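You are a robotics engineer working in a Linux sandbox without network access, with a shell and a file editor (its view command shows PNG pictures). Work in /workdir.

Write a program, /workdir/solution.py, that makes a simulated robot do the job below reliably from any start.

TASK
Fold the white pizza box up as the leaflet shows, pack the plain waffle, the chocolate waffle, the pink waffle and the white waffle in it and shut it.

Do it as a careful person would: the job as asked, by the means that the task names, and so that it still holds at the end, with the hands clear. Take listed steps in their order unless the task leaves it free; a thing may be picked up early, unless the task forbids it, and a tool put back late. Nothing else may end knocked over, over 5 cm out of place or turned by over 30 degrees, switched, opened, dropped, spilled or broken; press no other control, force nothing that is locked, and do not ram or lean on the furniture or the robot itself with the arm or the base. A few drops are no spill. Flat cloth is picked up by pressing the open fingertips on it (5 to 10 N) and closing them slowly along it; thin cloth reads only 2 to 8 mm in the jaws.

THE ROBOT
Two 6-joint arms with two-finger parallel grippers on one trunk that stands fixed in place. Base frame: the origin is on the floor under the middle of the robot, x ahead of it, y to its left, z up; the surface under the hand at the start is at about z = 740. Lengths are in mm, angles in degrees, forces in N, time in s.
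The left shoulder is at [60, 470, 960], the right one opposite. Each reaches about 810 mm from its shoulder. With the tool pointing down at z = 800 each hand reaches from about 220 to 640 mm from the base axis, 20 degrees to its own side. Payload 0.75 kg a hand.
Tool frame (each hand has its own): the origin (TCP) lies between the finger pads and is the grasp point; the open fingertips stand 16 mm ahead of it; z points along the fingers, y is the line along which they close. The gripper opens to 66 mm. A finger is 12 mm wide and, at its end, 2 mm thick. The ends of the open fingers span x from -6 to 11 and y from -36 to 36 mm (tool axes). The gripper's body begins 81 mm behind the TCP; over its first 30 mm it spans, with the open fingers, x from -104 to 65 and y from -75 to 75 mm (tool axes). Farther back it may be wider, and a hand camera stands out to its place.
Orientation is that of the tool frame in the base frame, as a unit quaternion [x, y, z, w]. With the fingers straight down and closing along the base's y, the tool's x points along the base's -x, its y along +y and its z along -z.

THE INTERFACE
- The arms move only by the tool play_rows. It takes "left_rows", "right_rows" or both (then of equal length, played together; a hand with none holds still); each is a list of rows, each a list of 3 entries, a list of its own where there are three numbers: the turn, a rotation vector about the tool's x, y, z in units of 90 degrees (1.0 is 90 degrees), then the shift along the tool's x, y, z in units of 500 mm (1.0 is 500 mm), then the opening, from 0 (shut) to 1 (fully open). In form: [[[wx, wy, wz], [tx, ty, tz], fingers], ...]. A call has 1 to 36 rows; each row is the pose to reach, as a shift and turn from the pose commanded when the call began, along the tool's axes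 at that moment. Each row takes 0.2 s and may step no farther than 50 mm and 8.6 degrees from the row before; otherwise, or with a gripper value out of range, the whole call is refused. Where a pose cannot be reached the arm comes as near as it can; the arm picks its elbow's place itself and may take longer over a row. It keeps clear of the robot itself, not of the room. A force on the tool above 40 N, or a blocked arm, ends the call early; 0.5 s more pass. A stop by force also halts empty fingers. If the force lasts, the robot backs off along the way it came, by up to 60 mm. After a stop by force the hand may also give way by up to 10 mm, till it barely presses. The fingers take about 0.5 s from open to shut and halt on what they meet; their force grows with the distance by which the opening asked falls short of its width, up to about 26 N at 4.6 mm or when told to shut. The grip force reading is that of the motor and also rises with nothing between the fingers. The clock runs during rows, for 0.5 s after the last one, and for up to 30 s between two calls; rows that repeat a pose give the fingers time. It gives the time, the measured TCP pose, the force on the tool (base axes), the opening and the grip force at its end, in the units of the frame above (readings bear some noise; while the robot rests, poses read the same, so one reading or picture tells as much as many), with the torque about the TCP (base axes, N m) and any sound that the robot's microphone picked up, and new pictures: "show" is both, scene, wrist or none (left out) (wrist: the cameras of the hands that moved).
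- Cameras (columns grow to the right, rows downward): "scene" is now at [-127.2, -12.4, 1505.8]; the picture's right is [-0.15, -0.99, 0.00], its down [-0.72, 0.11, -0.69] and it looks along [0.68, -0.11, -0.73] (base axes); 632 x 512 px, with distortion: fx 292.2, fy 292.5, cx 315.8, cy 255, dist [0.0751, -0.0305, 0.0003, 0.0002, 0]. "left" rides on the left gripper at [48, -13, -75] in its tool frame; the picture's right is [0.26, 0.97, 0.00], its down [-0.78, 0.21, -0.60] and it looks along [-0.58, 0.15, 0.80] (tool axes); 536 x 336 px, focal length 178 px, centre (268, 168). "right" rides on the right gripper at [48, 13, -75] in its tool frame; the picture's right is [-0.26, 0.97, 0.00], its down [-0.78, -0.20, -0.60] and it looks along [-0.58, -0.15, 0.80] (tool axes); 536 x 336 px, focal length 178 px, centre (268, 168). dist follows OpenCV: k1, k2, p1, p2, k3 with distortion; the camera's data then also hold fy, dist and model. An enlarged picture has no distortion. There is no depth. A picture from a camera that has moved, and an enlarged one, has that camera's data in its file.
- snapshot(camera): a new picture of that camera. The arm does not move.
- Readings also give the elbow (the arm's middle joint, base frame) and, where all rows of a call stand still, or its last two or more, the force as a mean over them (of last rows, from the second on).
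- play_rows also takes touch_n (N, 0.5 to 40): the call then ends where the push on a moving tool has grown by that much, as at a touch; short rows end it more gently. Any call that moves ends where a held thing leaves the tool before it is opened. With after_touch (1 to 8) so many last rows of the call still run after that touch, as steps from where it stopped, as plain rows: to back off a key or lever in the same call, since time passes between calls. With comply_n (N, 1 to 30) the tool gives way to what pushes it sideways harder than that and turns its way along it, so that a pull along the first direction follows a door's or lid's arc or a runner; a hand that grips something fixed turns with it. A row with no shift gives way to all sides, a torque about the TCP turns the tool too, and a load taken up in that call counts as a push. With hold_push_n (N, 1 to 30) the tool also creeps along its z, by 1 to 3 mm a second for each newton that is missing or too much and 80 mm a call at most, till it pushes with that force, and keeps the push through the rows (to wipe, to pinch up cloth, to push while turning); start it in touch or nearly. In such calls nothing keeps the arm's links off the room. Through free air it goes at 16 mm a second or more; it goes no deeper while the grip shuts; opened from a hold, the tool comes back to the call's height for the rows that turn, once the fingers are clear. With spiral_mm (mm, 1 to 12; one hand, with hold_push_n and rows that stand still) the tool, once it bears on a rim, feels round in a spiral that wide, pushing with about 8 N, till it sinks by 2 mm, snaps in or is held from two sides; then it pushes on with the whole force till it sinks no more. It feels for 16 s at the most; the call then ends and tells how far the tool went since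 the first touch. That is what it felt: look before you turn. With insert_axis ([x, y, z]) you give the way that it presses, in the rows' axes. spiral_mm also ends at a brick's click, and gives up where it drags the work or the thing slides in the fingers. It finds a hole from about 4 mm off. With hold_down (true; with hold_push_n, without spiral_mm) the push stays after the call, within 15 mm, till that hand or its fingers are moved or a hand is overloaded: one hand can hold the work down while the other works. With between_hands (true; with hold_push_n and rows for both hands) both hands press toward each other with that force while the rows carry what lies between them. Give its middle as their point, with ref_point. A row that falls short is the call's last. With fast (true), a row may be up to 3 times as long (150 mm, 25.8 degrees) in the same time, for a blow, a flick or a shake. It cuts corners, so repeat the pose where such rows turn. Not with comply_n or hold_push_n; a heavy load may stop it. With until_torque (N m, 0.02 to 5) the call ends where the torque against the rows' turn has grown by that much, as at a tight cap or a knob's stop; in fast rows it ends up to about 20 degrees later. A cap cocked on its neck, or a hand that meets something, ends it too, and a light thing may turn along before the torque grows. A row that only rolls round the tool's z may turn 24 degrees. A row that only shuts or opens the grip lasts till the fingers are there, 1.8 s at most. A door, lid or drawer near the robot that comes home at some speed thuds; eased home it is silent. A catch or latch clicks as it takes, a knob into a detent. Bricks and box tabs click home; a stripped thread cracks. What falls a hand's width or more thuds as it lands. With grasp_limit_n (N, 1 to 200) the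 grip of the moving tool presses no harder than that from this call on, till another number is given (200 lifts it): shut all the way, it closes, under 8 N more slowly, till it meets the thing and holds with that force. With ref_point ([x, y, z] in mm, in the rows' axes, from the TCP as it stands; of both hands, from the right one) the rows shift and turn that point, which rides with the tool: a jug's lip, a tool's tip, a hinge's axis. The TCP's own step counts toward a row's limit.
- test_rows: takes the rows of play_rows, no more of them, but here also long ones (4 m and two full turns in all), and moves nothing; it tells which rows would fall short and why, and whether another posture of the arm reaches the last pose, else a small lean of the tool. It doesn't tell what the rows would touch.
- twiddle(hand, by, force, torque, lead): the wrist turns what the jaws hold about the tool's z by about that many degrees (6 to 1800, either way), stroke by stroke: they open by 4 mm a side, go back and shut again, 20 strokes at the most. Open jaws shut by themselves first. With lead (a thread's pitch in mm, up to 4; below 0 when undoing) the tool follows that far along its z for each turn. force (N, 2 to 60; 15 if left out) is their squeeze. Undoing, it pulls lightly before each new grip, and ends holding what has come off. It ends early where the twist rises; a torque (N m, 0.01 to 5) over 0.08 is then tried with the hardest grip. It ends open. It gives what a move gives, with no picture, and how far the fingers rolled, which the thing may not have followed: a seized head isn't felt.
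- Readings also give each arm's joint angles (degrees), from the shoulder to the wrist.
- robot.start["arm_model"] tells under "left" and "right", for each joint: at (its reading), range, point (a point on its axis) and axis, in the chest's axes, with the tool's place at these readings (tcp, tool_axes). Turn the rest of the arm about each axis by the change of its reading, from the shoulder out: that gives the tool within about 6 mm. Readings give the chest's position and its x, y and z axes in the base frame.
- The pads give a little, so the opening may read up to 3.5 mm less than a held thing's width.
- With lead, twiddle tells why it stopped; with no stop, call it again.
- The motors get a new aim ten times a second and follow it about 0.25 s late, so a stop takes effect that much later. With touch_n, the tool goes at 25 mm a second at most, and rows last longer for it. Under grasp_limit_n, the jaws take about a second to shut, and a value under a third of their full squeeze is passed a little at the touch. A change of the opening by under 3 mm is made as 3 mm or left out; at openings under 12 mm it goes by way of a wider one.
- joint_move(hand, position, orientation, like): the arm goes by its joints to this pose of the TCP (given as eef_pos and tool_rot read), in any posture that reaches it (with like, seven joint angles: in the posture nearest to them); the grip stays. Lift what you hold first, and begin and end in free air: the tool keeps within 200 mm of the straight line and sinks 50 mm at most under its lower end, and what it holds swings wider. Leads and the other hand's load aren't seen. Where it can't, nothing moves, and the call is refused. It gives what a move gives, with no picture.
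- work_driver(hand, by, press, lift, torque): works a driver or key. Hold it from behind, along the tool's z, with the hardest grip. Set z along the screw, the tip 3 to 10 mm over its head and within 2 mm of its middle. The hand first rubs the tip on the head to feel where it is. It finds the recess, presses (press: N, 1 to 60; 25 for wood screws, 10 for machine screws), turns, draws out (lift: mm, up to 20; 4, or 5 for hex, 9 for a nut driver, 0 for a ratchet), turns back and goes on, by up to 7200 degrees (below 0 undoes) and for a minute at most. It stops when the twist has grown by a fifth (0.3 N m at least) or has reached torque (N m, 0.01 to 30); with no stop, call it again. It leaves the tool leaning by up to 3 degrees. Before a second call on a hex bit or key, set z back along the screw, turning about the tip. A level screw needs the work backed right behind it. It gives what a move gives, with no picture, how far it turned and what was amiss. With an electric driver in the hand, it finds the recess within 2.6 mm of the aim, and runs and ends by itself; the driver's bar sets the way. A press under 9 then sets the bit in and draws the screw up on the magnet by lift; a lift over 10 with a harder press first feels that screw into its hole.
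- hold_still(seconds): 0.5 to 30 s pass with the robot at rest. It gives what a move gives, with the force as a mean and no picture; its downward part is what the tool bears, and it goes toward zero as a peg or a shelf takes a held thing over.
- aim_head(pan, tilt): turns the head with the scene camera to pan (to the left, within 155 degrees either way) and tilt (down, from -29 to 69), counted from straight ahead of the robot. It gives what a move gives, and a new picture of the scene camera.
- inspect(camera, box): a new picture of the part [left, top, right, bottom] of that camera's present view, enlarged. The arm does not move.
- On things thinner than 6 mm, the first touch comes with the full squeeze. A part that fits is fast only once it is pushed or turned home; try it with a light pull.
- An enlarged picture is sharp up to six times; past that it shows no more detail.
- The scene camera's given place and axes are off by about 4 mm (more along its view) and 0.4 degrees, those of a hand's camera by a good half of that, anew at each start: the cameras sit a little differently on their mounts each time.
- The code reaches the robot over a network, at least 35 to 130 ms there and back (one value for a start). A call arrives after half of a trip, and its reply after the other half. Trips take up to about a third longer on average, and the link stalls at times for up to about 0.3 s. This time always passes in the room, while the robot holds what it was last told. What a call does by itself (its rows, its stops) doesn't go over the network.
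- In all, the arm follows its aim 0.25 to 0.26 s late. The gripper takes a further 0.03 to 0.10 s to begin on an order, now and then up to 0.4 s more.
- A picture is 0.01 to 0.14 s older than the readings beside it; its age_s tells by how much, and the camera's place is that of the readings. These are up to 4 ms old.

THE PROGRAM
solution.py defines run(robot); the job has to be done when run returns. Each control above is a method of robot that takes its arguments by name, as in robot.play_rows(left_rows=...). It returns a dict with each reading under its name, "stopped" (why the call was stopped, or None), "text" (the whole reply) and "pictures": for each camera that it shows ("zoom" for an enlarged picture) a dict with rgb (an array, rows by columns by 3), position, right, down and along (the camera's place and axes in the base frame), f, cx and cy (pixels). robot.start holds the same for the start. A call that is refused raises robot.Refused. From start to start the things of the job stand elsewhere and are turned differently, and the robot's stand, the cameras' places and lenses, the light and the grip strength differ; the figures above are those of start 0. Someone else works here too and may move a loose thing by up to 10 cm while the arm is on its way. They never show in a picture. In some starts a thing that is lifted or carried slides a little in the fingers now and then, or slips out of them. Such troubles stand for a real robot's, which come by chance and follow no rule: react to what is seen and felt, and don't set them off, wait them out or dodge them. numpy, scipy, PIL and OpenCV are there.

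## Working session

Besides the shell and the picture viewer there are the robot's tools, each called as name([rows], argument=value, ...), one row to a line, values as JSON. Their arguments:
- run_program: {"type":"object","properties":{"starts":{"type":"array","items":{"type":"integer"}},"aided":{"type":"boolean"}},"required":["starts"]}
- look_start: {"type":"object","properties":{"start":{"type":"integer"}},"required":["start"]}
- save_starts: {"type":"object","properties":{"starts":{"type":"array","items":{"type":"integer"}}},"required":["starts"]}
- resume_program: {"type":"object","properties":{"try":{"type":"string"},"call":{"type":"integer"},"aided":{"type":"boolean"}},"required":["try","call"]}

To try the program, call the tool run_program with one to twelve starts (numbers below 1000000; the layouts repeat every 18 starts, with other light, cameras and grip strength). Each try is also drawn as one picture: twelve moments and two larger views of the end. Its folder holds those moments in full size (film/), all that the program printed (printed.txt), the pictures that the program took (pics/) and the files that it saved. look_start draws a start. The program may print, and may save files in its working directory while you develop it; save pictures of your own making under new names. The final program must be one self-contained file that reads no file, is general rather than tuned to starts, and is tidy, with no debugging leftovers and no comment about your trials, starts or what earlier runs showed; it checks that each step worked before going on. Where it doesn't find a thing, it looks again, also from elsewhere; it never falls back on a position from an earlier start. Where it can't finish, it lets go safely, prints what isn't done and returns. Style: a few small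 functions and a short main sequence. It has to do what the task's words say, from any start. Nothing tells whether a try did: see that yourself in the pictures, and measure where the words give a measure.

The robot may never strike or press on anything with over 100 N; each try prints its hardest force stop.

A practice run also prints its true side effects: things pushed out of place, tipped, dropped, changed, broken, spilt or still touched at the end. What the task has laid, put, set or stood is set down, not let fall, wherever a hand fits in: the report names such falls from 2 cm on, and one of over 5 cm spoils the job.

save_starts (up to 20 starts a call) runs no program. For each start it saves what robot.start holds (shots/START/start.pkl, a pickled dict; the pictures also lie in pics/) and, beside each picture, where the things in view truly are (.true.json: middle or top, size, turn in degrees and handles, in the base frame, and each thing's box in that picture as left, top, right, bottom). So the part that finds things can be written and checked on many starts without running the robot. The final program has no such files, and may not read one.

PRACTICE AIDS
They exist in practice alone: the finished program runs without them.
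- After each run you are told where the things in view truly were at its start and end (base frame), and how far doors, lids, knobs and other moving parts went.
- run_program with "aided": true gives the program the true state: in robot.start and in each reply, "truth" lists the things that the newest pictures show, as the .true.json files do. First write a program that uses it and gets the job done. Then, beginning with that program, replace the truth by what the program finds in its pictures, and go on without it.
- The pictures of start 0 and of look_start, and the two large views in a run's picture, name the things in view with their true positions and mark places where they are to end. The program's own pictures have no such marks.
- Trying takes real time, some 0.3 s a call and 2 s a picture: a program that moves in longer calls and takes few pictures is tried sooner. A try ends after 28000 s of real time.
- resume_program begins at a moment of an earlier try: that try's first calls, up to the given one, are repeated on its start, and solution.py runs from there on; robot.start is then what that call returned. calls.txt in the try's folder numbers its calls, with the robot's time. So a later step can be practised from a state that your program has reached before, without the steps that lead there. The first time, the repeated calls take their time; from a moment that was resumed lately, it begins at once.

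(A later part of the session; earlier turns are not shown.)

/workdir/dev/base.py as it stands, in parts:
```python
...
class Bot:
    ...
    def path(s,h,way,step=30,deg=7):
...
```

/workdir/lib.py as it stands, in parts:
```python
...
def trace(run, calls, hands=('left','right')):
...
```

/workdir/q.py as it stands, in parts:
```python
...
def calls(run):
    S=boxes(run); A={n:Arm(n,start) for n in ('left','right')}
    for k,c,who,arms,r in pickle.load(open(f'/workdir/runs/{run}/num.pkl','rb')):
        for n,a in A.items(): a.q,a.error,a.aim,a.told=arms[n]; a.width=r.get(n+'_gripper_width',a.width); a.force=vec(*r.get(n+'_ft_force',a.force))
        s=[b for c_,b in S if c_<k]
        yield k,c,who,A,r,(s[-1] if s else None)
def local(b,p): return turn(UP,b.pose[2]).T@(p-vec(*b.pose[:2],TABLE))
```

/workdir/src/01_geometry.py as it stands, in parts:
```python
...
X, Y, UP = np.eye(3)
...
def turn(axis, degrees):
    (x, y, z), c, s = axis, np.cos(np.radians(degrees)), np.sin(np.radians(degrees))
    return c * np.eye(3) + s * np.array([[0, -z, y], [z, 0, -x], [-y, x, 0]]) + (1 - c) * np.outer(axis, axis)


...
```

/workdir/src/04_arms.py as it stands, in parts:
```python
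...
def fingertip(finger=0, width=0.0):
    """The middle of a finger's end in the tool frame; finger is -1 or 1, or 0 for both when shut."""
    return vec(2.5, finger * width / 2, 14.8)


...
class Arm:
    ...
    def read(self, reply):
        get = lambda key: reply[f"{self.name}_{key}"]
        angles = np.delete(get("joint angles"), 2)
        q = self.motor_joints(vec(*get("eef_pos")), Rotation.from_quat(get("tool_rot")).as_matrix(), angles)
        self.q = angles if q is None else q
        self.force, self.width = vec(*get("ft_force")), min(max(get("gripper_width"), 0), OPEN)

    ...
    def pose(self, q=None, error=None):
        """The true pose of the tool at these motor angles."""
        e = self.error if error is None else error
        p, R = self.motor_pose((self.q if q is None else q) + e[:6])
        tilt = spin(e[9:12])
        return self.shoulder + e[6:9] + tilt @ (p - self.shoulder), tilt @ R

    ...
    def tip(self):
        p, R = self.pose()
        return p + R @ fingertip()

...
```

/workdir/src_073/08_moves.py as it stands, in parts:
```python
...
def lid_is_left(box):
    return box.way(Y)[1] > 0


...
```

```bash
cd /workdir; python3 ears2.py | sed "s/'//g;s/,//g" | sort -k2,2 -k3.1,3.1 | awk '{printf "%-62s", $0; if (NR%3==0) print ""}'
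```

```text
2_69 l0 R60 [403.6 360.2] s 87 e -20 -23 [5 7 7 7]            2_71 l0 L33 [383.4 180.1] s 88 e -12 -12 [7 7 1 5]            2_73 l0 R36 [420.6 1.7] s 86 e -13 -12 [11 19 20 31] JAM      
2_76 l0 L34 [384.3 180.2] s 87 e -13 -13 [6 6 1 5]            2_79 l0 R47 [405.2 359.1] s 85 e -13 -11 [5 5 6 7]            2_80 l0 L33 [383.9 180.4] s 88 e -12 -13 [6 6 1 5]            
2_81 l0 L31 [381.7 179.8] s 87 e -9 -9 [6 1 5 2]              2_82 l0 L32 [385.7 180.7] s 87 e -12 -13 [7 7 0 6]            2_83 l0 L36 [381.7 180.3] s 89 e -16 -17 [7 6 6 5]            
2_84 l0 L37 [381.2 180.3] s 90 e -20 -21 [7 7 6 5]            2_85 l0 L29 [376.1 181.4] s 88 e -13 -14 [7 6 1 6]            2_86 l0 L33 [383.8 179.7] s 86 e -10 -10 [8 0 5 1]            
3_104 l0 L31 [384.4 180.3] s 86 e -8 -8 [8 0 7 1]             3_87 l0 R75 [403.8 359.7] s 85 e -13 -11 [5 5 7 7]            3_88 l0 L34 [382.7 180.1] s 87 e -11 -11 [7 6 1 6]            
3_89 l0 L25 [370.2 182.8] s 89 e -15 -14 [6 6 0 5]            3_90 l0 L32 [383.9 179.9] s 88 e -13 -13 [6 6 1 5]            3_91 l0 R47 [405.7 0.1] s 87 e -16 -19 [6 5 6 18] JAM         
3_92 l0 L32 [382.6 180.8] s 88 e -13 -13 [6 6 1 5]            3_93 l0 L34 [384.1 180.4] s 89 e -15 -15 [6 5 1 5]            3_94 l0 L32 [384.6 180.3] s 87 e -13 -13 [6 6 1 5]            
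3_95 l0 L28 [383.5 180.5] s 88 e -12 -12 [6 6 1 5]            3_96 l0 L32 [376.1 181.8] s 88 e -12 -13 [7 6 1 5]            3_97 l0 R44 [407.6 359.4] s 86 e -16 -15 [5 5 7 7]            
4_105 l0 R55 [405.2 360.2] s 88 e -25 -21 [5 6 7 8]           4_109 l0 R45 [416.8 1.7] s 86 e -16 -16 [12 6 6 7]            4_114 l0 L32 [381.8 180.5] s 88 e -12 -12 [7 7 1 5]           
4_116 l0 L27 [374.3 182.] s 88 e -11 -11 [6 6 1 5]            4_117 l0 L32 [383.2 180.3] s 87 e -9 -10 [7 2 6 2]            4_118 l0 L34 [383.7 179.8] s 87 e -12 -12 [6 1 5 6]           
4_119 l0 L35 [384. 180.1] s 88 e -14 -15 [7 6 4 5]            4_120 l0 L26 [367.5 183.1] s 88 e -13 -14 [7 6 1 5]           4_121 l0 L31 [382.1 179.8] s 88 e -12 -13 [6 2 5 6]           
4_122 l0 L32 [383.9 180.2] s 87 e -11 -12 [6 5 1 6]           4_140 l0 L32 [386. 180.] s 86 e -11 -10 [7 1 5 1]             4_158 l0 L32 [386. 180.2] s 86 e -10 -10 [7 0 5 2]            
2_73 l1 R40 [404.7 0.2] s 86 e 10 -12 [5 5 6 7]               2_69 r0 R39 [339.4 362.5] s 88 e -13 -13 [6 1 7 7]            2_71 r0 L56 [435.4 179.4] s 88 e -27 -24 [5 5 7 5]            
2_73 r0 R37 [355.9 -0.4] s 86 e -8 -9 [2 4 7 7]               2_76 r0 L57 [446. 178.4] s 87 e -18 -19 [7 17 22 3] JAM       2_79 r0 R40 [355.6 359.9] s 88 e -12 -12 [7 1 8 7]            
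2_80 r0 L53 [435.2 180.] s 86 e -19 -16 [5 4 5 7]             2_81 r0 L52 [433.7 179.7] s 86 e -16 -13 [4 5 6 5]            2_82 r0 L52 [448.3 178.1] s 89 e -25 -28 [5 5 4 5]            
2_83 r0 L54 [434.3 179.9] s 85 e -12 -13 [2 3 5 3]            2_84 r0 L55 [435. 179.6] s 88 e -21 -24 [3 5 5 5]             2_85 r0 L51 [435.7 179.1] s 86 e -14 -16 [4 5 5 5]            
2_86 r0 L49 [445.1 177.6] s 85 e -14 -10 [7 17 20 30] JAM     3_104 r0 L53 [442.8 179.3] s 87 e -20 -17 [5 10 5 7]          3_87 r0 R37 [356.6 359.9] s 87 e -12 -12 [8 0 7 6]            
3_88 r0 L48 [435. 179.3] s 86 e -12 -13 [6 5 6 6]             3_89 r0 L52 [434.6 179.] s 87 e -25 -21 [4 5 4 6]             3_90 r0 L53 [434.5 179.2] s 87 e -20 -21 [6 15 20 27] JAM     
3_91 r0 R33 [357.4 -0.4] s 86 e -9 -10 [4 1 7 6]              3_92 r0 L54 [435. 179.5] s 88 e -25 -28 [5 14 5 5]            3_93 r0 L53 [433.2 180.1] s 86 e -18 -15 [10 16 20 1] JAM     
3_94 r0 L47 [444.9 177.7] s 85 e -11 -11 [1 4 5 5]            3_95 r0 L51 [433.6 179.6] s 88 e -23 -24 [4 5 7 7]            3_96 r0 L51 [435.3 179.6] s 88 e -25 -23 [6 14 21 5] JAM      
3_97 r0 R34 [338.1 362.3] s 86 e -9 -9 [1 4 7 8]              4_105 r0 R55 [345.4 362.3] s 88 e -15 -15 [8 1 7 8]           4_109 r0 R37 [357.2 -0.4] s 86 e -8 -9 [3 4 6 7]              
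4_114 r0 L50 [434.9 179.5] s 87 e -22 -20 [5 15 22 3] JAM     4_116 r0 L54 [435.9 180.] s 86 e -14 -15 [4 4 4 5]            4_117 r0 L53 [433.9 179.2] s 86 e -20 -16 [8 14 15 25] JAM    
4_118 r0 L48 [438.2 178.2] s 84 e -8 -9 [1 4 5 5]             4_119 r0 L61 [434. 179.6] s 85 e -15 -13 [7 15 19 27] JAM     4_120 r0 L55 [435.2 179.6] s 87 e -21 -20 [3 6 4 4]           
4_121 r0 L53 [436.2 179.6] s 87 e -21 -18 [7 14 22 5] JAM     4_122 r0 L47 [443.6 178.2] s 86 e -13 -13 [4 6 6 6]           4_140 r0 L47 [449.4 177.6] s 86 e -13 -13 [5 6 5 5]           
4_158 r0 L51 [448.4 177.4] s 85 e -13 -10 [8 15 19 25] JAM    2_76 r1 L38 [433.9 180.] s 88 e 22 -19 [2 5 5 5]              2_86 r1 L34 [435.6 179.3] s 85 e 25 -10 [1 2 5 5]             
3_90 r1 L39 [433.6 179.7] s 89 e 21 -21 [0 4 5 5]             3_93 r1 L40 [436. 179.6] s 87 e 18 -15 [1 5 5 5]              3_96 r1 L36 [442.9 177.2] s 89 e 17 -22 [1 4 6 5]             
4_114 r1 L34 [440.5 177.7] s 88 e 21 -20 [1 5 7 5]            4_117 r1 L46 [433.9 179.9] s 87 e 7 -16 [1 4 6 6]             4_121 r1 L40 [449.1 175.9] s 88 e 9 -18 [1 5 5 5]             
4_158 r1 L45 [434.9 179.5] s 85 e 6 -10 [1 5 5 6]             
```

```bash
cd /workdir; cat > ears3.py <<'EOF'
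from q import *
import re
for run in sys.argv[1:]:
    st = [(int(m.group(1)), m.group(2)) for m in (re.match(r'STAGE \S+ call (\d+) \S+ (.*)', l) for l in open(f'runs/{run}/trace.txt')) if m and 'move the' not in m.group(2)]
    last = None
    for k, c, who, A, r, b in calls(run):
        goal = [g for n, g in st if n < k]
        if not goal or 'front ear' not in goal[-1] or who[0] not in ('carry', 'sweep') or c != 'play_rows': continue
        a = max(A.values(), key=lambda a: a.aim[3][2]); 
        if last != goal[-1]: print(run, goal[-1], b.pose, {k: round(v) for k, v in b.folds.items() if v and k[0] == goal[-1][9]}); last = goal[-1]; n = 0
        n += 1
        if n > 6: continue
        T = turn(UP, b.pose[2]).T; R = T @ a.pose()[1]
        print('   ', k, a.name[0], 'aim', local(b, a.aim[0] + a.aim[1] @ fingertip()), 'tip', local(b, a.tip()), 'shank', (-R[:, 2] * 100).round(), 'close', (R[:, 1] * 10).round(), 'F', (T @ a.force).round())
EOF
python3 ears3.py 074_start119 074_start120 074_start121 2>&1 | cut -c1-200; sed -n 1,65p src/03_blank.py
```

```text
074_start119 fold the left front ear [384.  150.2 180.1] {'left side': 88, 'left front ear': -14, 'left back ear': -15}
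    180 l aim [-145.7 -105.9   12. ] tip [-142.9 -109.9   11.5] shank [-17.  -7.  98.] close [10. -0.  2.] F [-10.   4.  -3.]
    181 l aim [-143.5 -108.5   12. ] tip [-126.4 -121.1   12. ] shank [-11. -27.  96.] close [10. -0.  1.] F [-8.  2. -3.]
    182 l aim [-126.9 -120.    12.5] tip [-106.5 -123.9   14.5] shank [ -4. -45.  89.] close [10. -0.  0.] F [-6.  1. -4.]
    183 l aim [-107.3 -123.5   15. ] tip [ -88.7 -121.3   20.7] shank [  3. -51.  86.] close [10.  0. -0.] F [-7.  0. -4.]
    184 l aim [ -88.3 -118.9   21. ] tip [ -71.6 -106.4   26.3] shank [  9. -39.  92.] close [10.  0. -1.] F [-5.  1. -3.]
    185 l aim [ -73.  -107.1   27. ] tip [-63.  -89.7  28.7] shank [ 16. -25.  96.] close [10.  0. -2.] F [-4.  2. -3.]
074_start119 fold the right front ear [434.  152.5 179.6] {'right side': 85, 'right front ear': -15, 'right back ear': -13}
    245 l aim [ 147.4 -104.9    9.7] tip [ 148.1 -109.7    8.9] shank [ -0.  -4. 100.] close [-10.  -0.  -0.] F [-4.  3. -4.]
    246 l aim [ 145.3 -107.6    9.9] tip [ 132.4 -121.4   10.2] shank [ -0. -17.  99.] close [-10.   0.  -0.] F [-3.  2. -3.]
    247 l aim [ 128.9 -119.5   11.2] tip [ 108.8 -122.6   14.2] shank [  0. -30.  95.] close [-10.   0.   0.] F [ 3. -2.  0.]
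    248 l aim [ 109.3 -123.5   14.6] tip [  93.1 -120.4   20.8] shank [ -3. -35.  94.] close [-10.   0.  -0.] F [ 7. -3.  1.]
    249 l aim [  90.1 -119.2   21.7] tip [  81.  -112.4   25.8] shank [-11. -28.  95.] close [-10.   0.  -1.] F [13. -9.  5.]
    250 l aim [  74.6 -107.6   28.6] tip [ 67.  -99.4  30.7] shank [-18. -21.  96.] close [-10.   0.  -2.] F [ 14. -13.   7.]
074_start120 fold the left front ear [367.5 120.5 183.1] {'left side': 88, 'left front ear': -13, 'left back ear': -14}
    167 l aim [-145.2 -106.8   11.6] tip [-143.  -110.6   11.6] shank [-34. -20.  92.] close [ 9. -1.  3.] F [-11.   4.  -4.]
    168 l aim [-143.  -109.3   11.7] tip [-126.  -122.1   11.4] shank [-23. -35.  91.] close [10. -1.  2.] F [-7.  2. -4.]
    169 l aim [-126.2 -120.3   12.3] tip [-106.6 -123.9   15.4] shank [-11. -47.  88.] close [10. -0.  1.] F [-7.  2. -3.]
    170 l aim [-106.7 -123.5   15.2] tip [ -88.2 -120.    20.5] shank [ -1. -51.  86.] close [10. -0.  0.] F [-7.  1. -5.]
    171 l aim [ -87.9 -118.6   21.4] tip [ -70.9 -105.1   27. ] shank [  6. -39.  92.] close [10.  0. -1.] F [-6.  3. -4.]
    172 l aim [ -72.9 -106.8   27.4] tip [-64.3 -89.4  30.6] shank [ 15. -25.  96.] close [10.  0. -1.] F [-0. -1. -4.]
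074_start120 fold the right front ear [435.2 125.8 179.6] {'right side': 87, 'right front ear': -21, 'right back ear': -20}
    243 l aim [ 149.8 -100.7   10.5] tip [ 150.6 -105.7   10. ] shank [ -0. -23.  97.] close [10.  0.  0.] F [-4.  2. -3.]
    244 l aim [ 148.  -103.6   10.6] tip [ 136.1 -119.     9.3] shank [ -1. -36.  93.] close [10. -0.  0.] F [-1.  1.  2.]
    245 l aim [ 133.1 -117.2   11.5] tip [ 114.4 -122.6   13.6] shank [  1. -48.  88.] close [10.  0. -0.] F [ 4. -1.  3.]
    246 l aim [ 114.2 -123.3   12.9] tip [  94.4 -121.7   20.7] shank [ -1. -52.  86.] close [10. -0.  0.] F [ 3. -1.  0.]
    247 l aim [  94.7 -121.2   19.5] tip [  77.7 -111.4   25.7] shank [ -7. -41.  91.] close [10. -0.  1.] F [ 6. -1.  2.]
    248 l aim [  78.  -111.5   26. ] tip [ 66.1 -94.7  30.3] shank [-14. -28.  95.] close [10. -0.  1.] F [ 4. -2.  1.]
074_start121 fold the left front ear [382.1 125.2 179.8] {'left side': 88, 'left front ear': -12, 'left back ear': -13}
    178 l aim [-144.9 -107.2   11.4] tip [-140.7 -111.5   10.1] shank [-33. -22.  92.] close [ 9. -1.  3.] F [-11.   5.  -4.]
    179 l aim [-142.7 -109.7   11.5] tip [-124.2 -121.3   11.6] shank [-21. -35.  91.] close [10. -1.  2.] F [-8.  2. -4.]
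    180 l aim [-125.9 -120.5   12.2] tip [-106.2 -124.    14.2] shank [ -8. -48.  87.] close [10. -0.  1.] F [-7.  2. -4.]
    181 l aim [-106.4 -123.5   15.4] tip [ -87.7 -121.5   20.6] shank [  0. -51.  86.] close [10.  0. -0.] F [-6.  0. -4.]
    182 l aim [ -87.7 -118.5   21.6] tip [ -73.  -105.8   27.6] shank [  1. -40.  92.] close [10.  0. -0.] F [-2. -0. -4.]
    183 l aim [ -72.8 -106.6   27.7] tip [-64.7 -88.4  31.1] shank [  1. -25.  97.] close [10.  0. -0.] F [ 5. -3.  1.]
074_start121 fold the right front ear [436.2 124.  179.6] {'right side': 87, 'right front ear': -21, 'right back ear': -18}
    243 l aim [ 149.4 -101.2   10.9] tip [ 150.5 -107.4   10.7] shank [ -1.  -4. 100.] close [-10.   0.  -0.] F [-3.  3. -3.]
    244 l aim [ 147.5 -104.    11. ] tip [ 136.  -120.6   11.9] shank [ -0. -17.  99.] close [-10.   0.  -0.] F [-3.  3. -2.]
    245 l aim [ 132.6 -117.5   11.8] tip [ 114.9 -123.1   11. ] shank [  0. -30.  95.] close [-10.   0.   0.] F [ 2. -0.  2.]
    246 l aim [ 113.6 -123.4   13.1] tip [  96. -122.   18.] shank [ -2. -35.  94.] close [-10.   0.  -0.] F [ 7. -3.  2.]
    247 l aim [  94.2 -121.1   19.5] tip [  81.5 -118.2   22.8] shank [ -9. -29.  95.] close [-10.   0.  -1.] F [ 10. -10.   3.]
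    248 l aim [  77.5 -111.4   25.8] tip [  64.  -109.9   28.3] shank [-15. -22.  96.] close [-10.   0.  -2.] F [ 15. -18.   5.]
# ---------------------------------------------------------------- the flat blank

HALF_OUTLINE = [(42, -183.5), (44, -186.7), (74, -186.7), (76, -183.5), (101.5, -183.5), (104, -135.5), (104, -129),
                (108, -129), (110, -135.4), (145, -135.4), (155, -115.4), (155, -75.7), (157, -75.7), (157, 75.7),
                (155, 75.7), (155, 113), (145, 133), (110, 133), (102.4, 136), (110, 137), (120, 143), (132, 158),
                (144.5, 182), (144.5, 254), (102.4, 270), (102.4, 277.2), (97.5, 277.2), (86, 317.8)]
OUTLINE = np.array(HALF_OUTLINE + [(-x, y) for x, y in HALF_OUTLINE[::-1]])
SLOTS = [np.array([(a, -74.7), (a, -70), (b, -70), (b, -74.7)]) for a, b in ((41, 77), (-77, -41))]


def rim(polygon, step=5.0):
    """Points along a polygon's longer edges, with the directions along the edge and out of the polygon."""
    points, along = [], []
    for a, b in zip(polygon, np.roll(polygon, -1, 0)):
        length = np.linalg.norm(b - a)
        for t in np.arange(2.5, length - 2.4, step) if length > 4.5 else ():
            points.append((*(a + (b - a) * t / length), CARD))
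            along.append((*(b - a) / length, 0))
    return np.array(points), np.array(along), np.cross(along, UP)


BLANK_RIM = [np.concatenate(part) for part in zip(rim(OUTLINE), *(rim(slot, 3) for slot in SLOTS))]


def placed(pose, points):
    """Box-frame points in the base frame, for a pose (x, y, yaw) of the box."""
    return np.asarray(points, float) @ turn(UP, pose[2]).T + vec(pose[0], pose[1], TABLE)


def rim_at(pose):
    R = turn(UP, pose[2]).T
    return placed(pose, BLANK_RIM[0]), BLANK_RIM[1] @ R, BLANK_RIM[2] @ R


def rough_blank(view):
    """The pose at which the blank's outline best matches a pale patch on the table."""
    cell = 3.0
    xs, ys = np.arange(-130, 1000, cell), np.arange(-560, 720, cell)
    blue = view.from_above(xs, ys, TABLE + CARD)[..., 2].astype(np.float32)
    middle = blue[(xs > 260) & (xs < 580)][:, (ys > -200) & (ys < 380)]
    card = np.percentile(middle, 85)
    paleness = np.clip((blue / card - 0.72) / 0.2, 0, 1).astype(np.float32)
    best = (-1, None)
    for yaw in range(0, 360, 3):
        shape = np.zeros((240, 240), np.uint8)
        corners = OUTLINE @ turn(UP, yaw)[:2, :2].T / cell + 120
        cv2.fillPoly(shape, [np.round(corners[:, ::-1] * 16).astype(np.int32)], 1, shift=4)
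        inside = (shape - cv2.erode(shape, np.ones((9, 9)))).astype(np.float32)
        outside = (cv2.dilate(shape, np.ones((9, 9))) - shape).astype(np.float32)
        score = cv2.matchTemplate(paleness, inside / inside.sum() - outside / outside.sum(), cv2.TM_CCORR)
        row, column = np.unravel_index(score.argmax(), score.shape)
        if score.max() > best[0]:
            best = (score.max(), vec(xs[row + 120], ys[column + 120], yaw))
    return best[1]


def fit_rim(view, pose, reaches):
    """The pose that lays the blank's outline on the picture's edges."""
    for reach in reaches:
        at, across = view.normals(*rim_at(pose))
        found, ok = view.edges(at, across, reach)
        if ok.any():
            pose = least_squares(lambda p: misses(view, placed(p, BLANK_RIM[0][ok]), found[ok], across[ok]), pose,
                                 loss="cauchy", f_scale=max(0.5, reach / 5)).x
    return pose
```

```bash
cd /workdir; cat > ears4.py <<'EOF'
from q import *
import re, os
for run in sorted(os.path.basename(d) for d in glob.glob('runs/07[234]_*')):
    L = open(f'runs/{run}/trace.txt').read().split('\n')
    st = [(int(m.group(2)), m.group(3), m.group(1)) for m in (re.match(r'STAGE (\S+) call (\d+) \S+ (.*)', l) for l in L) if m and 'move the' not in m.group(3)]
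    got = []
    for k, c, who, A, r, b in calls(run):
        goal = [g for g in st if g[0] < k]
        if not goal or 'front ear' not in goal[-1][1] or goal[-1][2][-1] != '0' or who[0] != 'carry' or c != 'play_rows': continue
        near = ('right' in goal[-1][1]) != lid_is_left(b)
        if not near: continue
        a = max(A.values(), key=lambda a: a.aim[3][2]); T = turn(UP, b.pose[2]).T; R = T @ a.pose()[1]; s = np.sign(local(b, a.tip())[0])
        got.append((abs(local(b, a.tip())[0]), np.degrees(np.arctan2(-R[0, 2] * s, -R[2, 2])), np.degrees(np.arctan2(R[1, 2], -R[2, 2])), local(b, a.tip())[2], np.hypot(*a.force[:2]), R[0, 1] * s))
    G = np.array(got); i = np.argmin(np.abs(G[:4, 0] - 97))
    print(run[2:], G[i].round().astype(int), 'JAM' if G[:, 4].max() > 17 else '', int(G[:, 4].max()))
EOF
python3 ears4.py | sed 's/_start/_/' | sort -k4,4n | awk '{printf "%-50s", $0; if (NR%3==0) print ""}'
```

```text
2_71 [97 -1 21 18  6  1]  6                       2_76 [93 -1 21 20  7 -1] JAM 22                   2_82 [95  0 21 18  5  1]  6                       
2_86 [92 -1 21 21  8 -1] JAM 30                   3_104 [94 -1 21 19  6 -1]  11                     3_90 [95 -1 21 20  7 -1] JAM 27                   
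3_92 [94 -1 21 19  6 -1]  14                      3_93 [94 -2 21 19 10 -1] JAM 20                   3_96 [97 -1 21 18  7 -1] JAM 21                   
4_114 [97 -1 21 19  5 -1] JAM 22                  4_117 [95 -1 21 19  9 -1] JAM 25                  4_119 [93 -2 21 21  8 -1] JAM 26                  
4_121 [96 -1 21 18  7 -1] JAM 23                  4_158 [93 -1 21 21  8 -1] JAM 25                  2_83 [105   0  27  16   5   1]  5                 
3_94 [104   1  30  17   5   1]  6                 2_69 [94 -1 31 20  5  0]  9                       2_73 [93 -1 31 19 11  0] JAM 31                   
2_79 [90  0 31 21  6  0]  9                       2_80 [87 -1 31 20  5 -1]  7                       2_81 [89 -1 31 22  5  1]  6                       
2_84 [94  0 31 20  3  1]  6                       2_85 [88  0 31 24  4  1]  5                       3_87 [89  0 31 22  5  1]  9                       
3_88 [90 -1 31 21  6 -1]  6                       3_89 [93  0 31 21  4 -1]  7                       3_91 [91 -1 31 21  6  0] JAM 25                   
3_95 [94 -1 31 21  4  0]  6                       3_97 [90  0 31 20  6  0]  8                       4_105 [95 -1 31 18  6  0]  8                      
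4_109 [94 -1 31 18 12  1]  11                     4_116 [88 -1 31 23  4  1]  6                      4_118 [103   1  31  19   5   1]  6                
4_120 [94 -1 31 21  3  1]  6                      4_122 [89  0 31 22  5  1]  7                      4_140 [88  0 31 22  5  1]  6                      
```

```bash
cd /workdir; for r in 068_start39 068_start40 070_start53 070_start55; do echo == $r; n=$(grep -n -m1 -E "LOOK #[0-9]+ 0\.[0-2]" runs/$r/trace.txt | cut -d: -f1); [ -n "$n" ] && sed -n "$((n-22)),${n}p" runs/$r/trace.txt | grep -v "park<\|inspe" | cut -c7-125 | tail -17; done; grep -h "STOP" runs/07[234]_*/trace.txt | sed -E 's/#[0-9]+//; s/in row [0-9]+//' | cut -c1-120 | sort | uniq -c | sort -rn | head -30
```

```text
== 068_start39
#462 835s play_ click_tabs<act L tip[437.3 211.8 761. ] F[1. 1. 2.] w8.4 
#463 836s play_ click_tabs<act L tip[436.6 211.  760.9] F[0. 1. 1.] w12.4 
#464 837s play_ click_tabs<act L tip[436.6 210.8 760.9] F[1. 0. 1.] w8.4 
#465 839s play_ click_tabs<act R tip[330.9 201.4 795.8] F[ 5. 11. -9.] w0.0 
#466 841s play_ rise<click_tabs R tip[327.8 194.6 796. ] F[ 0.  1. -0.] w0.0 
P #466 ['rise', 'click_tabs'] stopped in row 6 (right hand): the force on the tool passed its limit at 40 N (the readin
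BLE Trouble stopped in row 6 (right hand): the force on the tool passed its limit at 40 N (the readings are from after 
#467 842s play_ let_go<let_go L tip[433.3 205.3 761.5] F[-0. -0. -1.] w8.4 
#468 843s play_ let_go<let_go L tip[433.4 204.9 761.5] F[-2.  0.  0.] w22.4 
#469 844s play_ let_go<let_go L tip[433.5 205.2 761.5] F[ 1. -1. -0.] w65.8 
#470 845s play_ let_go<let_go L tip[432.8 206.2 789.7] F[ 0. -0. -4.] w65.8 
#471 848s play_ rise<let_go L tip[402.  243.1 894.5] F[ 6. -3. -1.] w65.8 
#472 849s play_ let_go<let_go R tip[327.9 194.6 795.9] F[-1. -0.  1.] w0.0 
#473 850s play_ let_go<let_go R tip[317.8 175.  813.9] F[ 5. 11. -2.] w0.0 
#474 853s play_ rise<let_go R tip[304.1 130.3 922.1] F[ 3. 10. -0.] w0.0 
T #476 ['park', 'let_go'] heard: thud
 #477 0.08 [437.1 136.5 184.4] front=105 ledge=80 liner=100 rs=92 rfe=91 rbe=106 ls=106 lfe=95 lbe=84 | off [-39.9  82.
== 068_start40
#526 1026s play_ rise<sweep R tip[ 408.7 -123.8  941.2] F[ 7.  5. -2.] w0.0 
 #529 0.89 [434.8 121.2 179.3] floor=33 front=91 ledge=80 liner=109 back=32 flap=24 rs=88 rfe=84 rbe=89 rw=14 ls=91 lfe
1_1 call 529 t=1030 fold the right wing
2_0 call 529 t=1030 get the right wing off the table
st pinch_up act 5 ['right', 0, -5, 1]
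#530 1036s joint come_down<pinch_up R tip[ 287.8 -153.9  949.2] F[-2. -4. -2.] w0.0 
#531 1040s play_ come_down<pinch_up R tip[310.4 -96.1 751.4] F[1. 1. 2.] w58.5 
#532 1041s play_ come_down<pinch_up R tip[311.1 -97.3 742.7] F[1. 0. 6.] w58.5 
#533 1043s play_ press<pinch_up R tip[311.2 -97.3 742.6] F[ 1.  2. 15.] w58.5 
#534 1044s play_ press<pinch_up R tip[311.  -97.7 742.5] F[ 2.  4. 21.] w58.8 
#535 1045s play_ press<pinch_up R tip[311.2 -97.7 742.5] F[ 3.  3. 30.] w58.8 
#536 1046s play_ pinch_up<act R tip[314.1 -98.1 742.6] F[-6. -2. 24.] w51.8 
#537 1052s play_ pinch_up<act R tip[314.2 -98.1 742.6] F[-4. -0. 28.] w51.5 
#538 1055s play_ pinch_up<act R tip[ 320.3 -100.9  756.9] F[-8. -7. 18.] w37.2 
#539 1058s play_ pinch_up<act R tip[310.8 -96.3 757.3] F[ 4.  5. -2.] w59.1 
#540 1062s play_ rise<pinch_up R tip[ 295.1 -141.4  930.6] F[ 3.  6. -1.] w59.1 
 #542 0.09 [443.3 113.8 185. ] floor=31 front=99 ledge=80 liner=109 back=47 flap=17 rs=85 rfe=84 rbe=89 rw=37 ls=91 lfe
== 070_start53
#536 1012s play_ rise<sweep R tip[ 409.4 -120.7  930.3] F[ 6.  5. -2.] w0.0 
 #539 0.90 [433.5 122.1 179.9] floor=32 front=90 ledge=80 liner=100 back=32 flap=20 rs=89 rfe=88 rbe=92 rw=11 ls=89 lfe
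1_1 call 539 t=1016 fold the right wing
2_0 call 539 t=1016 get the right wing off the table
st pinch_up act 6 ['right', 0, -5, 1]
#540 1020s joint come_down<pinch_up R tip[ 289.1 -154.8  946.6] F[-3. -4. -1.] w0.0 
#541 1024s play_ come_down<pinch_up R tip[310.6 -97.7 749.1] F[ 1. -0.  2.] w59.0 
#542 1025s play_ come_down<pinch_up R tip[312.2 -94.7 743.4] F[-2. -3.  3.] w59.0 
#543 1026s play_ press<pinch_up R tip[312.  -94.9 743.1] F[ 2.  5. 13.] w59.2 
#544 1027s play_ press<pinch_up R tip[311.9 -94.9 743.1] F[ 3.  6. 21.] w59.6 
#545 1028s play_ press<pinch_up R tip[311.9 -95.  743.1] F[ 5.  7. 26.] w59.6 
#546 1029s play_ pinch_up<act R tip[313.9 -95.9 742.9] F[-1.  6. 20.] w52.2 
#547 1035s play_ pinch_up<act R tip[314.2 -95.9 742.8] F[-2.  4. 26.] w51.8 
#548 1038s play_ pinch_up<act R tip[319.4 -98.8 756.8] F[-10.  -8.  19.] w38.2 
#549 1041s play_ pinch_up<act R tip[311.3 -96.7 756.6] F[ 4.  6. -3.] w59.2 
#550 1045s play_ rise<pinch_up R tip[ 294.2 -141.3  928.6] F[ 4.  5. -1.] w59.2 
 #552 0.00 [441.8 137.9 172.9] front=90 ledge=80 liner=100 back=32 flap=20 rs=89 rfe=88 rbe=92 rw=8 ls=89 lfe=88 lbe=76
== 070_start55
#449 828s play_ pinch_up<act L tip[309.3 157.6 756.2] F[ 4. -5. -2.] w59.7 
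#450 830s play_ rise<pinch_up L tip[290.3 201.5 860.8] F[ 4. -4. -3.] w59.7 
 #452 0.83 [432.8 -58.1   0.2] front=90 ledge=80 liner=100 rs=89 rfe=88 rbe=88 ls=89 lfe=88 lbe=90 lw=13 | off [1.8 2.9
1_1 call 452 t=832 get the left wing off the table
st pinch_up act 0 ['left', 0, 0, -1]
#453 834s joint come_down<pinch_up L tip[284.2 216.9 864.2] F[-3.  4.  0.] w59.7 
#454 837s play_ come_down<pinch_up L tip[310.  161.2 749.3] F[ 1. -1.  2.] w59.7 
#455 839s play_ come_down<pinch_up L tip[310.4 160.6 742.1] F[-2.  3.  5.] w59.3 
#456 840s play_ press<pinch_up L tip[310.7 160.7 742. ] F[ 1. -1. 18.] w59.3 
#457 841s play_ press<pinch_up L tip[310.4 160.7 742. ] F[ 1. -1. 19.] w59.7 
#458 842s play_ press<pinch_up L tip[310.4 160.7 742. ] F[ 2. -2. 27.] w59.7 
#459 843s play_ pinch_up<act L tip[313.7 161.6 742. ] F[-8.  1. 20.] w49.9 
#460 849s play_ pinch_up<act L tip[314.  161.6 741.9] F[-8.  1. 21.] w49.1 
#461 852s play_ pinch_up<act L tip[320.5 161.3 757.6] F[-7.  4. 16.] w37.4 
#462 855s play_ pinch_up<act L tip[309.2 161.1 755.5] F[ 4. -4. -3.] w58.9 
#463 858s play_ rise<pinch_up L tip[288.5 204.3 860.9] F[ 4. -4. -3.] w58.9 
 #465 0.00 [444.8 -54.1  -5.8] front=90 ledge=80 liner=100 rs=89 rfe=88 rbe=85 ls=89 lfe=88 lbe=90 lw=46 | off [ -65.2 
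     15    STOP  ['carry', 'roll_over'] stopped  (left hand): the held thing left the tool; the commanded pose is now the measur
      9    STOP  ['pinch_up', 'act'] stopped  (left hand): the force on the tool passed its limit at 40 N (the readings are from
      7    STOP  ['carry', 'tuck_lid'] stopped  (right hand): the held thing left the tool; the commanded pose is now the measur
      5    STOP  ['carry', 'roll_over'] stopped  (right hand): the held thing left the tool; the commanded pose is now the measu
      4    STOP  ['carry', 'roll_over'] stopped  (left hand): the force on the tool passed its limit at 40 N (the readings are f
      3    STOP  ['rise', 'click_tabs'] stopped  (right hand): the force on the tool passed its limit at 40 N (the readings are 
      3    STOP  ['pack_one', 'next_one'] stopped  (right hand): the held thing left the tool; the commanded pose is now the mea
      1    STOP  ['rise', 'let_go'] stopped  (left hand): the force on the tool passed its limit at 40 N (the readings are from 
      1    STOP  ['regain', 'roll_over'] stopped  (right hand): the force on the tool passed its limit at 40 N (the readings are
      1    STOP  ['regain', 'carry'] stopped  (right hand): the held thing left the tool; the commanded pose is now the measured
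      1    STOP  ['regain', 'carry'] stopped  (left hand): the held thing left the tool; the commanded pose is now the measured 
      1    STOP  ['carry', 'sweep'] stopped  (left hand): the force on the tool passed its limit at 40 N (the readings are from 
```

```bash
cd /workdir; for r in 122 140 158; do echo == $r; awk '/STAGE.*pack all/{f=1} /STAGE.*shut the/{f=0} f' runs/074_start$r/trace.txt | grep -E "WAFFLES|TROUBLE|draw_nearer<" | sed -E 's/array//g; s/WAFFLES \[\(([^)]*)\).*/W \1/; s/play_ draw_nearer<next_one R//; s/^ +//' | cut -c1-75 | tail -n +4 | awk '{printf "%-76s", $0; if (NR%3==0) print ""}'; echo; done
```

```text
== 122
#626 1292s  tip[ 748.4 -259.7  774.8] F[13.  5. -3.] w0.0                   #627 1296s  tip[ 651.2 -290.6  770.9] F[ 7.  2. -3.] w0.0                   W [ 754., -260.,   96.]                                                     
#635 1312s  tip[ 734.  -266.3  774.2] F[11.  2. -3.] w0.0                   #636 1316s  tip[ 634.9 -296.2  769.1] F[ 8.  2. -4.] w0.0                   W [ 726., -268.,   96.]                                                     
#644 1332s  tip[ 705.4 -273.9  774.1] F[ 9.  3. -1.] w0.0                   #645 1335s  tip[ 626.3 -298.5  765.4] F[ 7.  2. -5.] w0.0                   TROUBLE Trouble a pose is out of reach @ next_one>draw_nearer>move>play>che 
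W [ 672., -286.,   96.]                                                     TROUBLE Slip stopped in row 9 (right hand): the held thing left the tool; t W [ 662., -280.,   68.]                                                     
W [336., -86.,   0.]                                                        
== 140
#684 1350s  tip[ 752.2 -268.   774.1] F[13.  4. -4.] w0.0                   #685 1353s  tip[ 654.6 -296.4  771.2] F[ 7.  2. -4.] w0.0                   W [ 766., -266.,   96.]                                                     
#695 1377s  tip[ 744.7 -271.7  773.4] F[12.  4. -3.] w0.0                   #696 1380s  tip[ 647.3 -299.8  768.8] F[ 6.  2. -4.] w0.0                   W [ 738., -274.,   96.]                                                     
#705 1398s  tip[ 718.1 -279.5  773.8] F[ 9.  4. -3.] w0.0                   #706 1401s  tip[ 630.5 -305.5  765.9] F[ 6.  3. -4.] w0.0                   TROUBLE Trouble a pose is out of reach @ next_one>draw_nearer>move>play>che 
W [ 706., -282.,   96.]                                                     #718 1427s  tip[ 687.  -286.3  772.6] F[ 8.  2. -0.] w0.0                   #719 1430s  tip[ 592.2 -315.5  773.8] F[6. 1. 3.] w0.0                      
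W [ 612., -310.,  100.]                                                     W [338., -90.,   0.]                                                        
== 158
#686 1382s  tip[ 749.9 -275.2  772.2] F[13.  4. -5.] w0.0                   #687 1385s  tip[ 653.3 -304.5  769.9] F[ 7.  2. -5.] w0.0                   W [ 772., -270.,   96.]                                                     
#697 1410s  tip[ 750.  -276.4  771.5] F[13.  4. -4.] w0.0                   #698 1413s  tip[ 653.3 -303.6  768.3] F[ 8.  2. -4.] w0.0                   W [ 766., -274.,   96.]                                                     
#708 1438s  tip[ 745.  -279.8  771.4] F[14.  4. -3.] w0.0                   #709 1441s  tip[ 647.5 -309.   765.5] F[ 7.  2. -4.] w0.0                   W [ 740., -280.,   96.]                                                     
#719 1466s  tip[ 720.2 -285.2  770.8] F[10.  3. -2.] w0.0                   #720 1469s  tip[ 617.1 -313.8  759.2] F[ 6.  2. -4.] w0.0                   TROUBLE Trouble a pose is out of reach @ next_one>draw_nearer>move>play>che 
W [ 716., -288.,   96.]                                                     #733 1494s  tip[ 696.8 -293.1  770.3] F[ 8.  3. -1.] w0.0                   TROUBLE Trouble the right arm cannot reach [ 596. -321.  774.] @ next_one>d 
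W [ 712., -288.,   96.]                                                     #745 1519s  tip[ 693.3 -292.7  769.7] F[ 8.  4. -0.] w0.0                   TROUBLE Trouble the right arm cannot reach [ 592. -321.  774.] @ next_one>d 
W [ 710., -288.,   96.]                                                     #757 1545s  tip[ 691.4 -293.9  769.2] F[ 8.  4. -2.] w0.0                   TROUBLE Trouble the right arm cannot reach [ 598. -319.  774.] @ next_one>d 
W [ 708., -292.,   96.]                                                     #769 1571s  tip[ 689.4 -297.1  769.8] F[ 9.  2. -1.] w0.0                   TROUBLE Trouble the right arm cannot reach [ 596. -323.  774.] @ next_one>d 
W [ 704., -294.,   96.]                                                     #781 1597s  tip[ 684.4 -299.5  770.1] F[ 9.  3. -1.] w0.0                   TROUBLE Trouble the right arm cannot reach [ 599. -323.  774.] @ next_one>d 
W [ 700., -294.,   96.]                                                     #793 1623s  tip[ 680.  -298.8  770. ] F[ 8.  3. -0.] w0.0                   TROUBLE Trouble the right arm cannot reach [ 595. -323.  774.] @ next_one>d 
W [ 698., -296.,   96.]                                                     W [342., -90.,   0.]                                                        
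```

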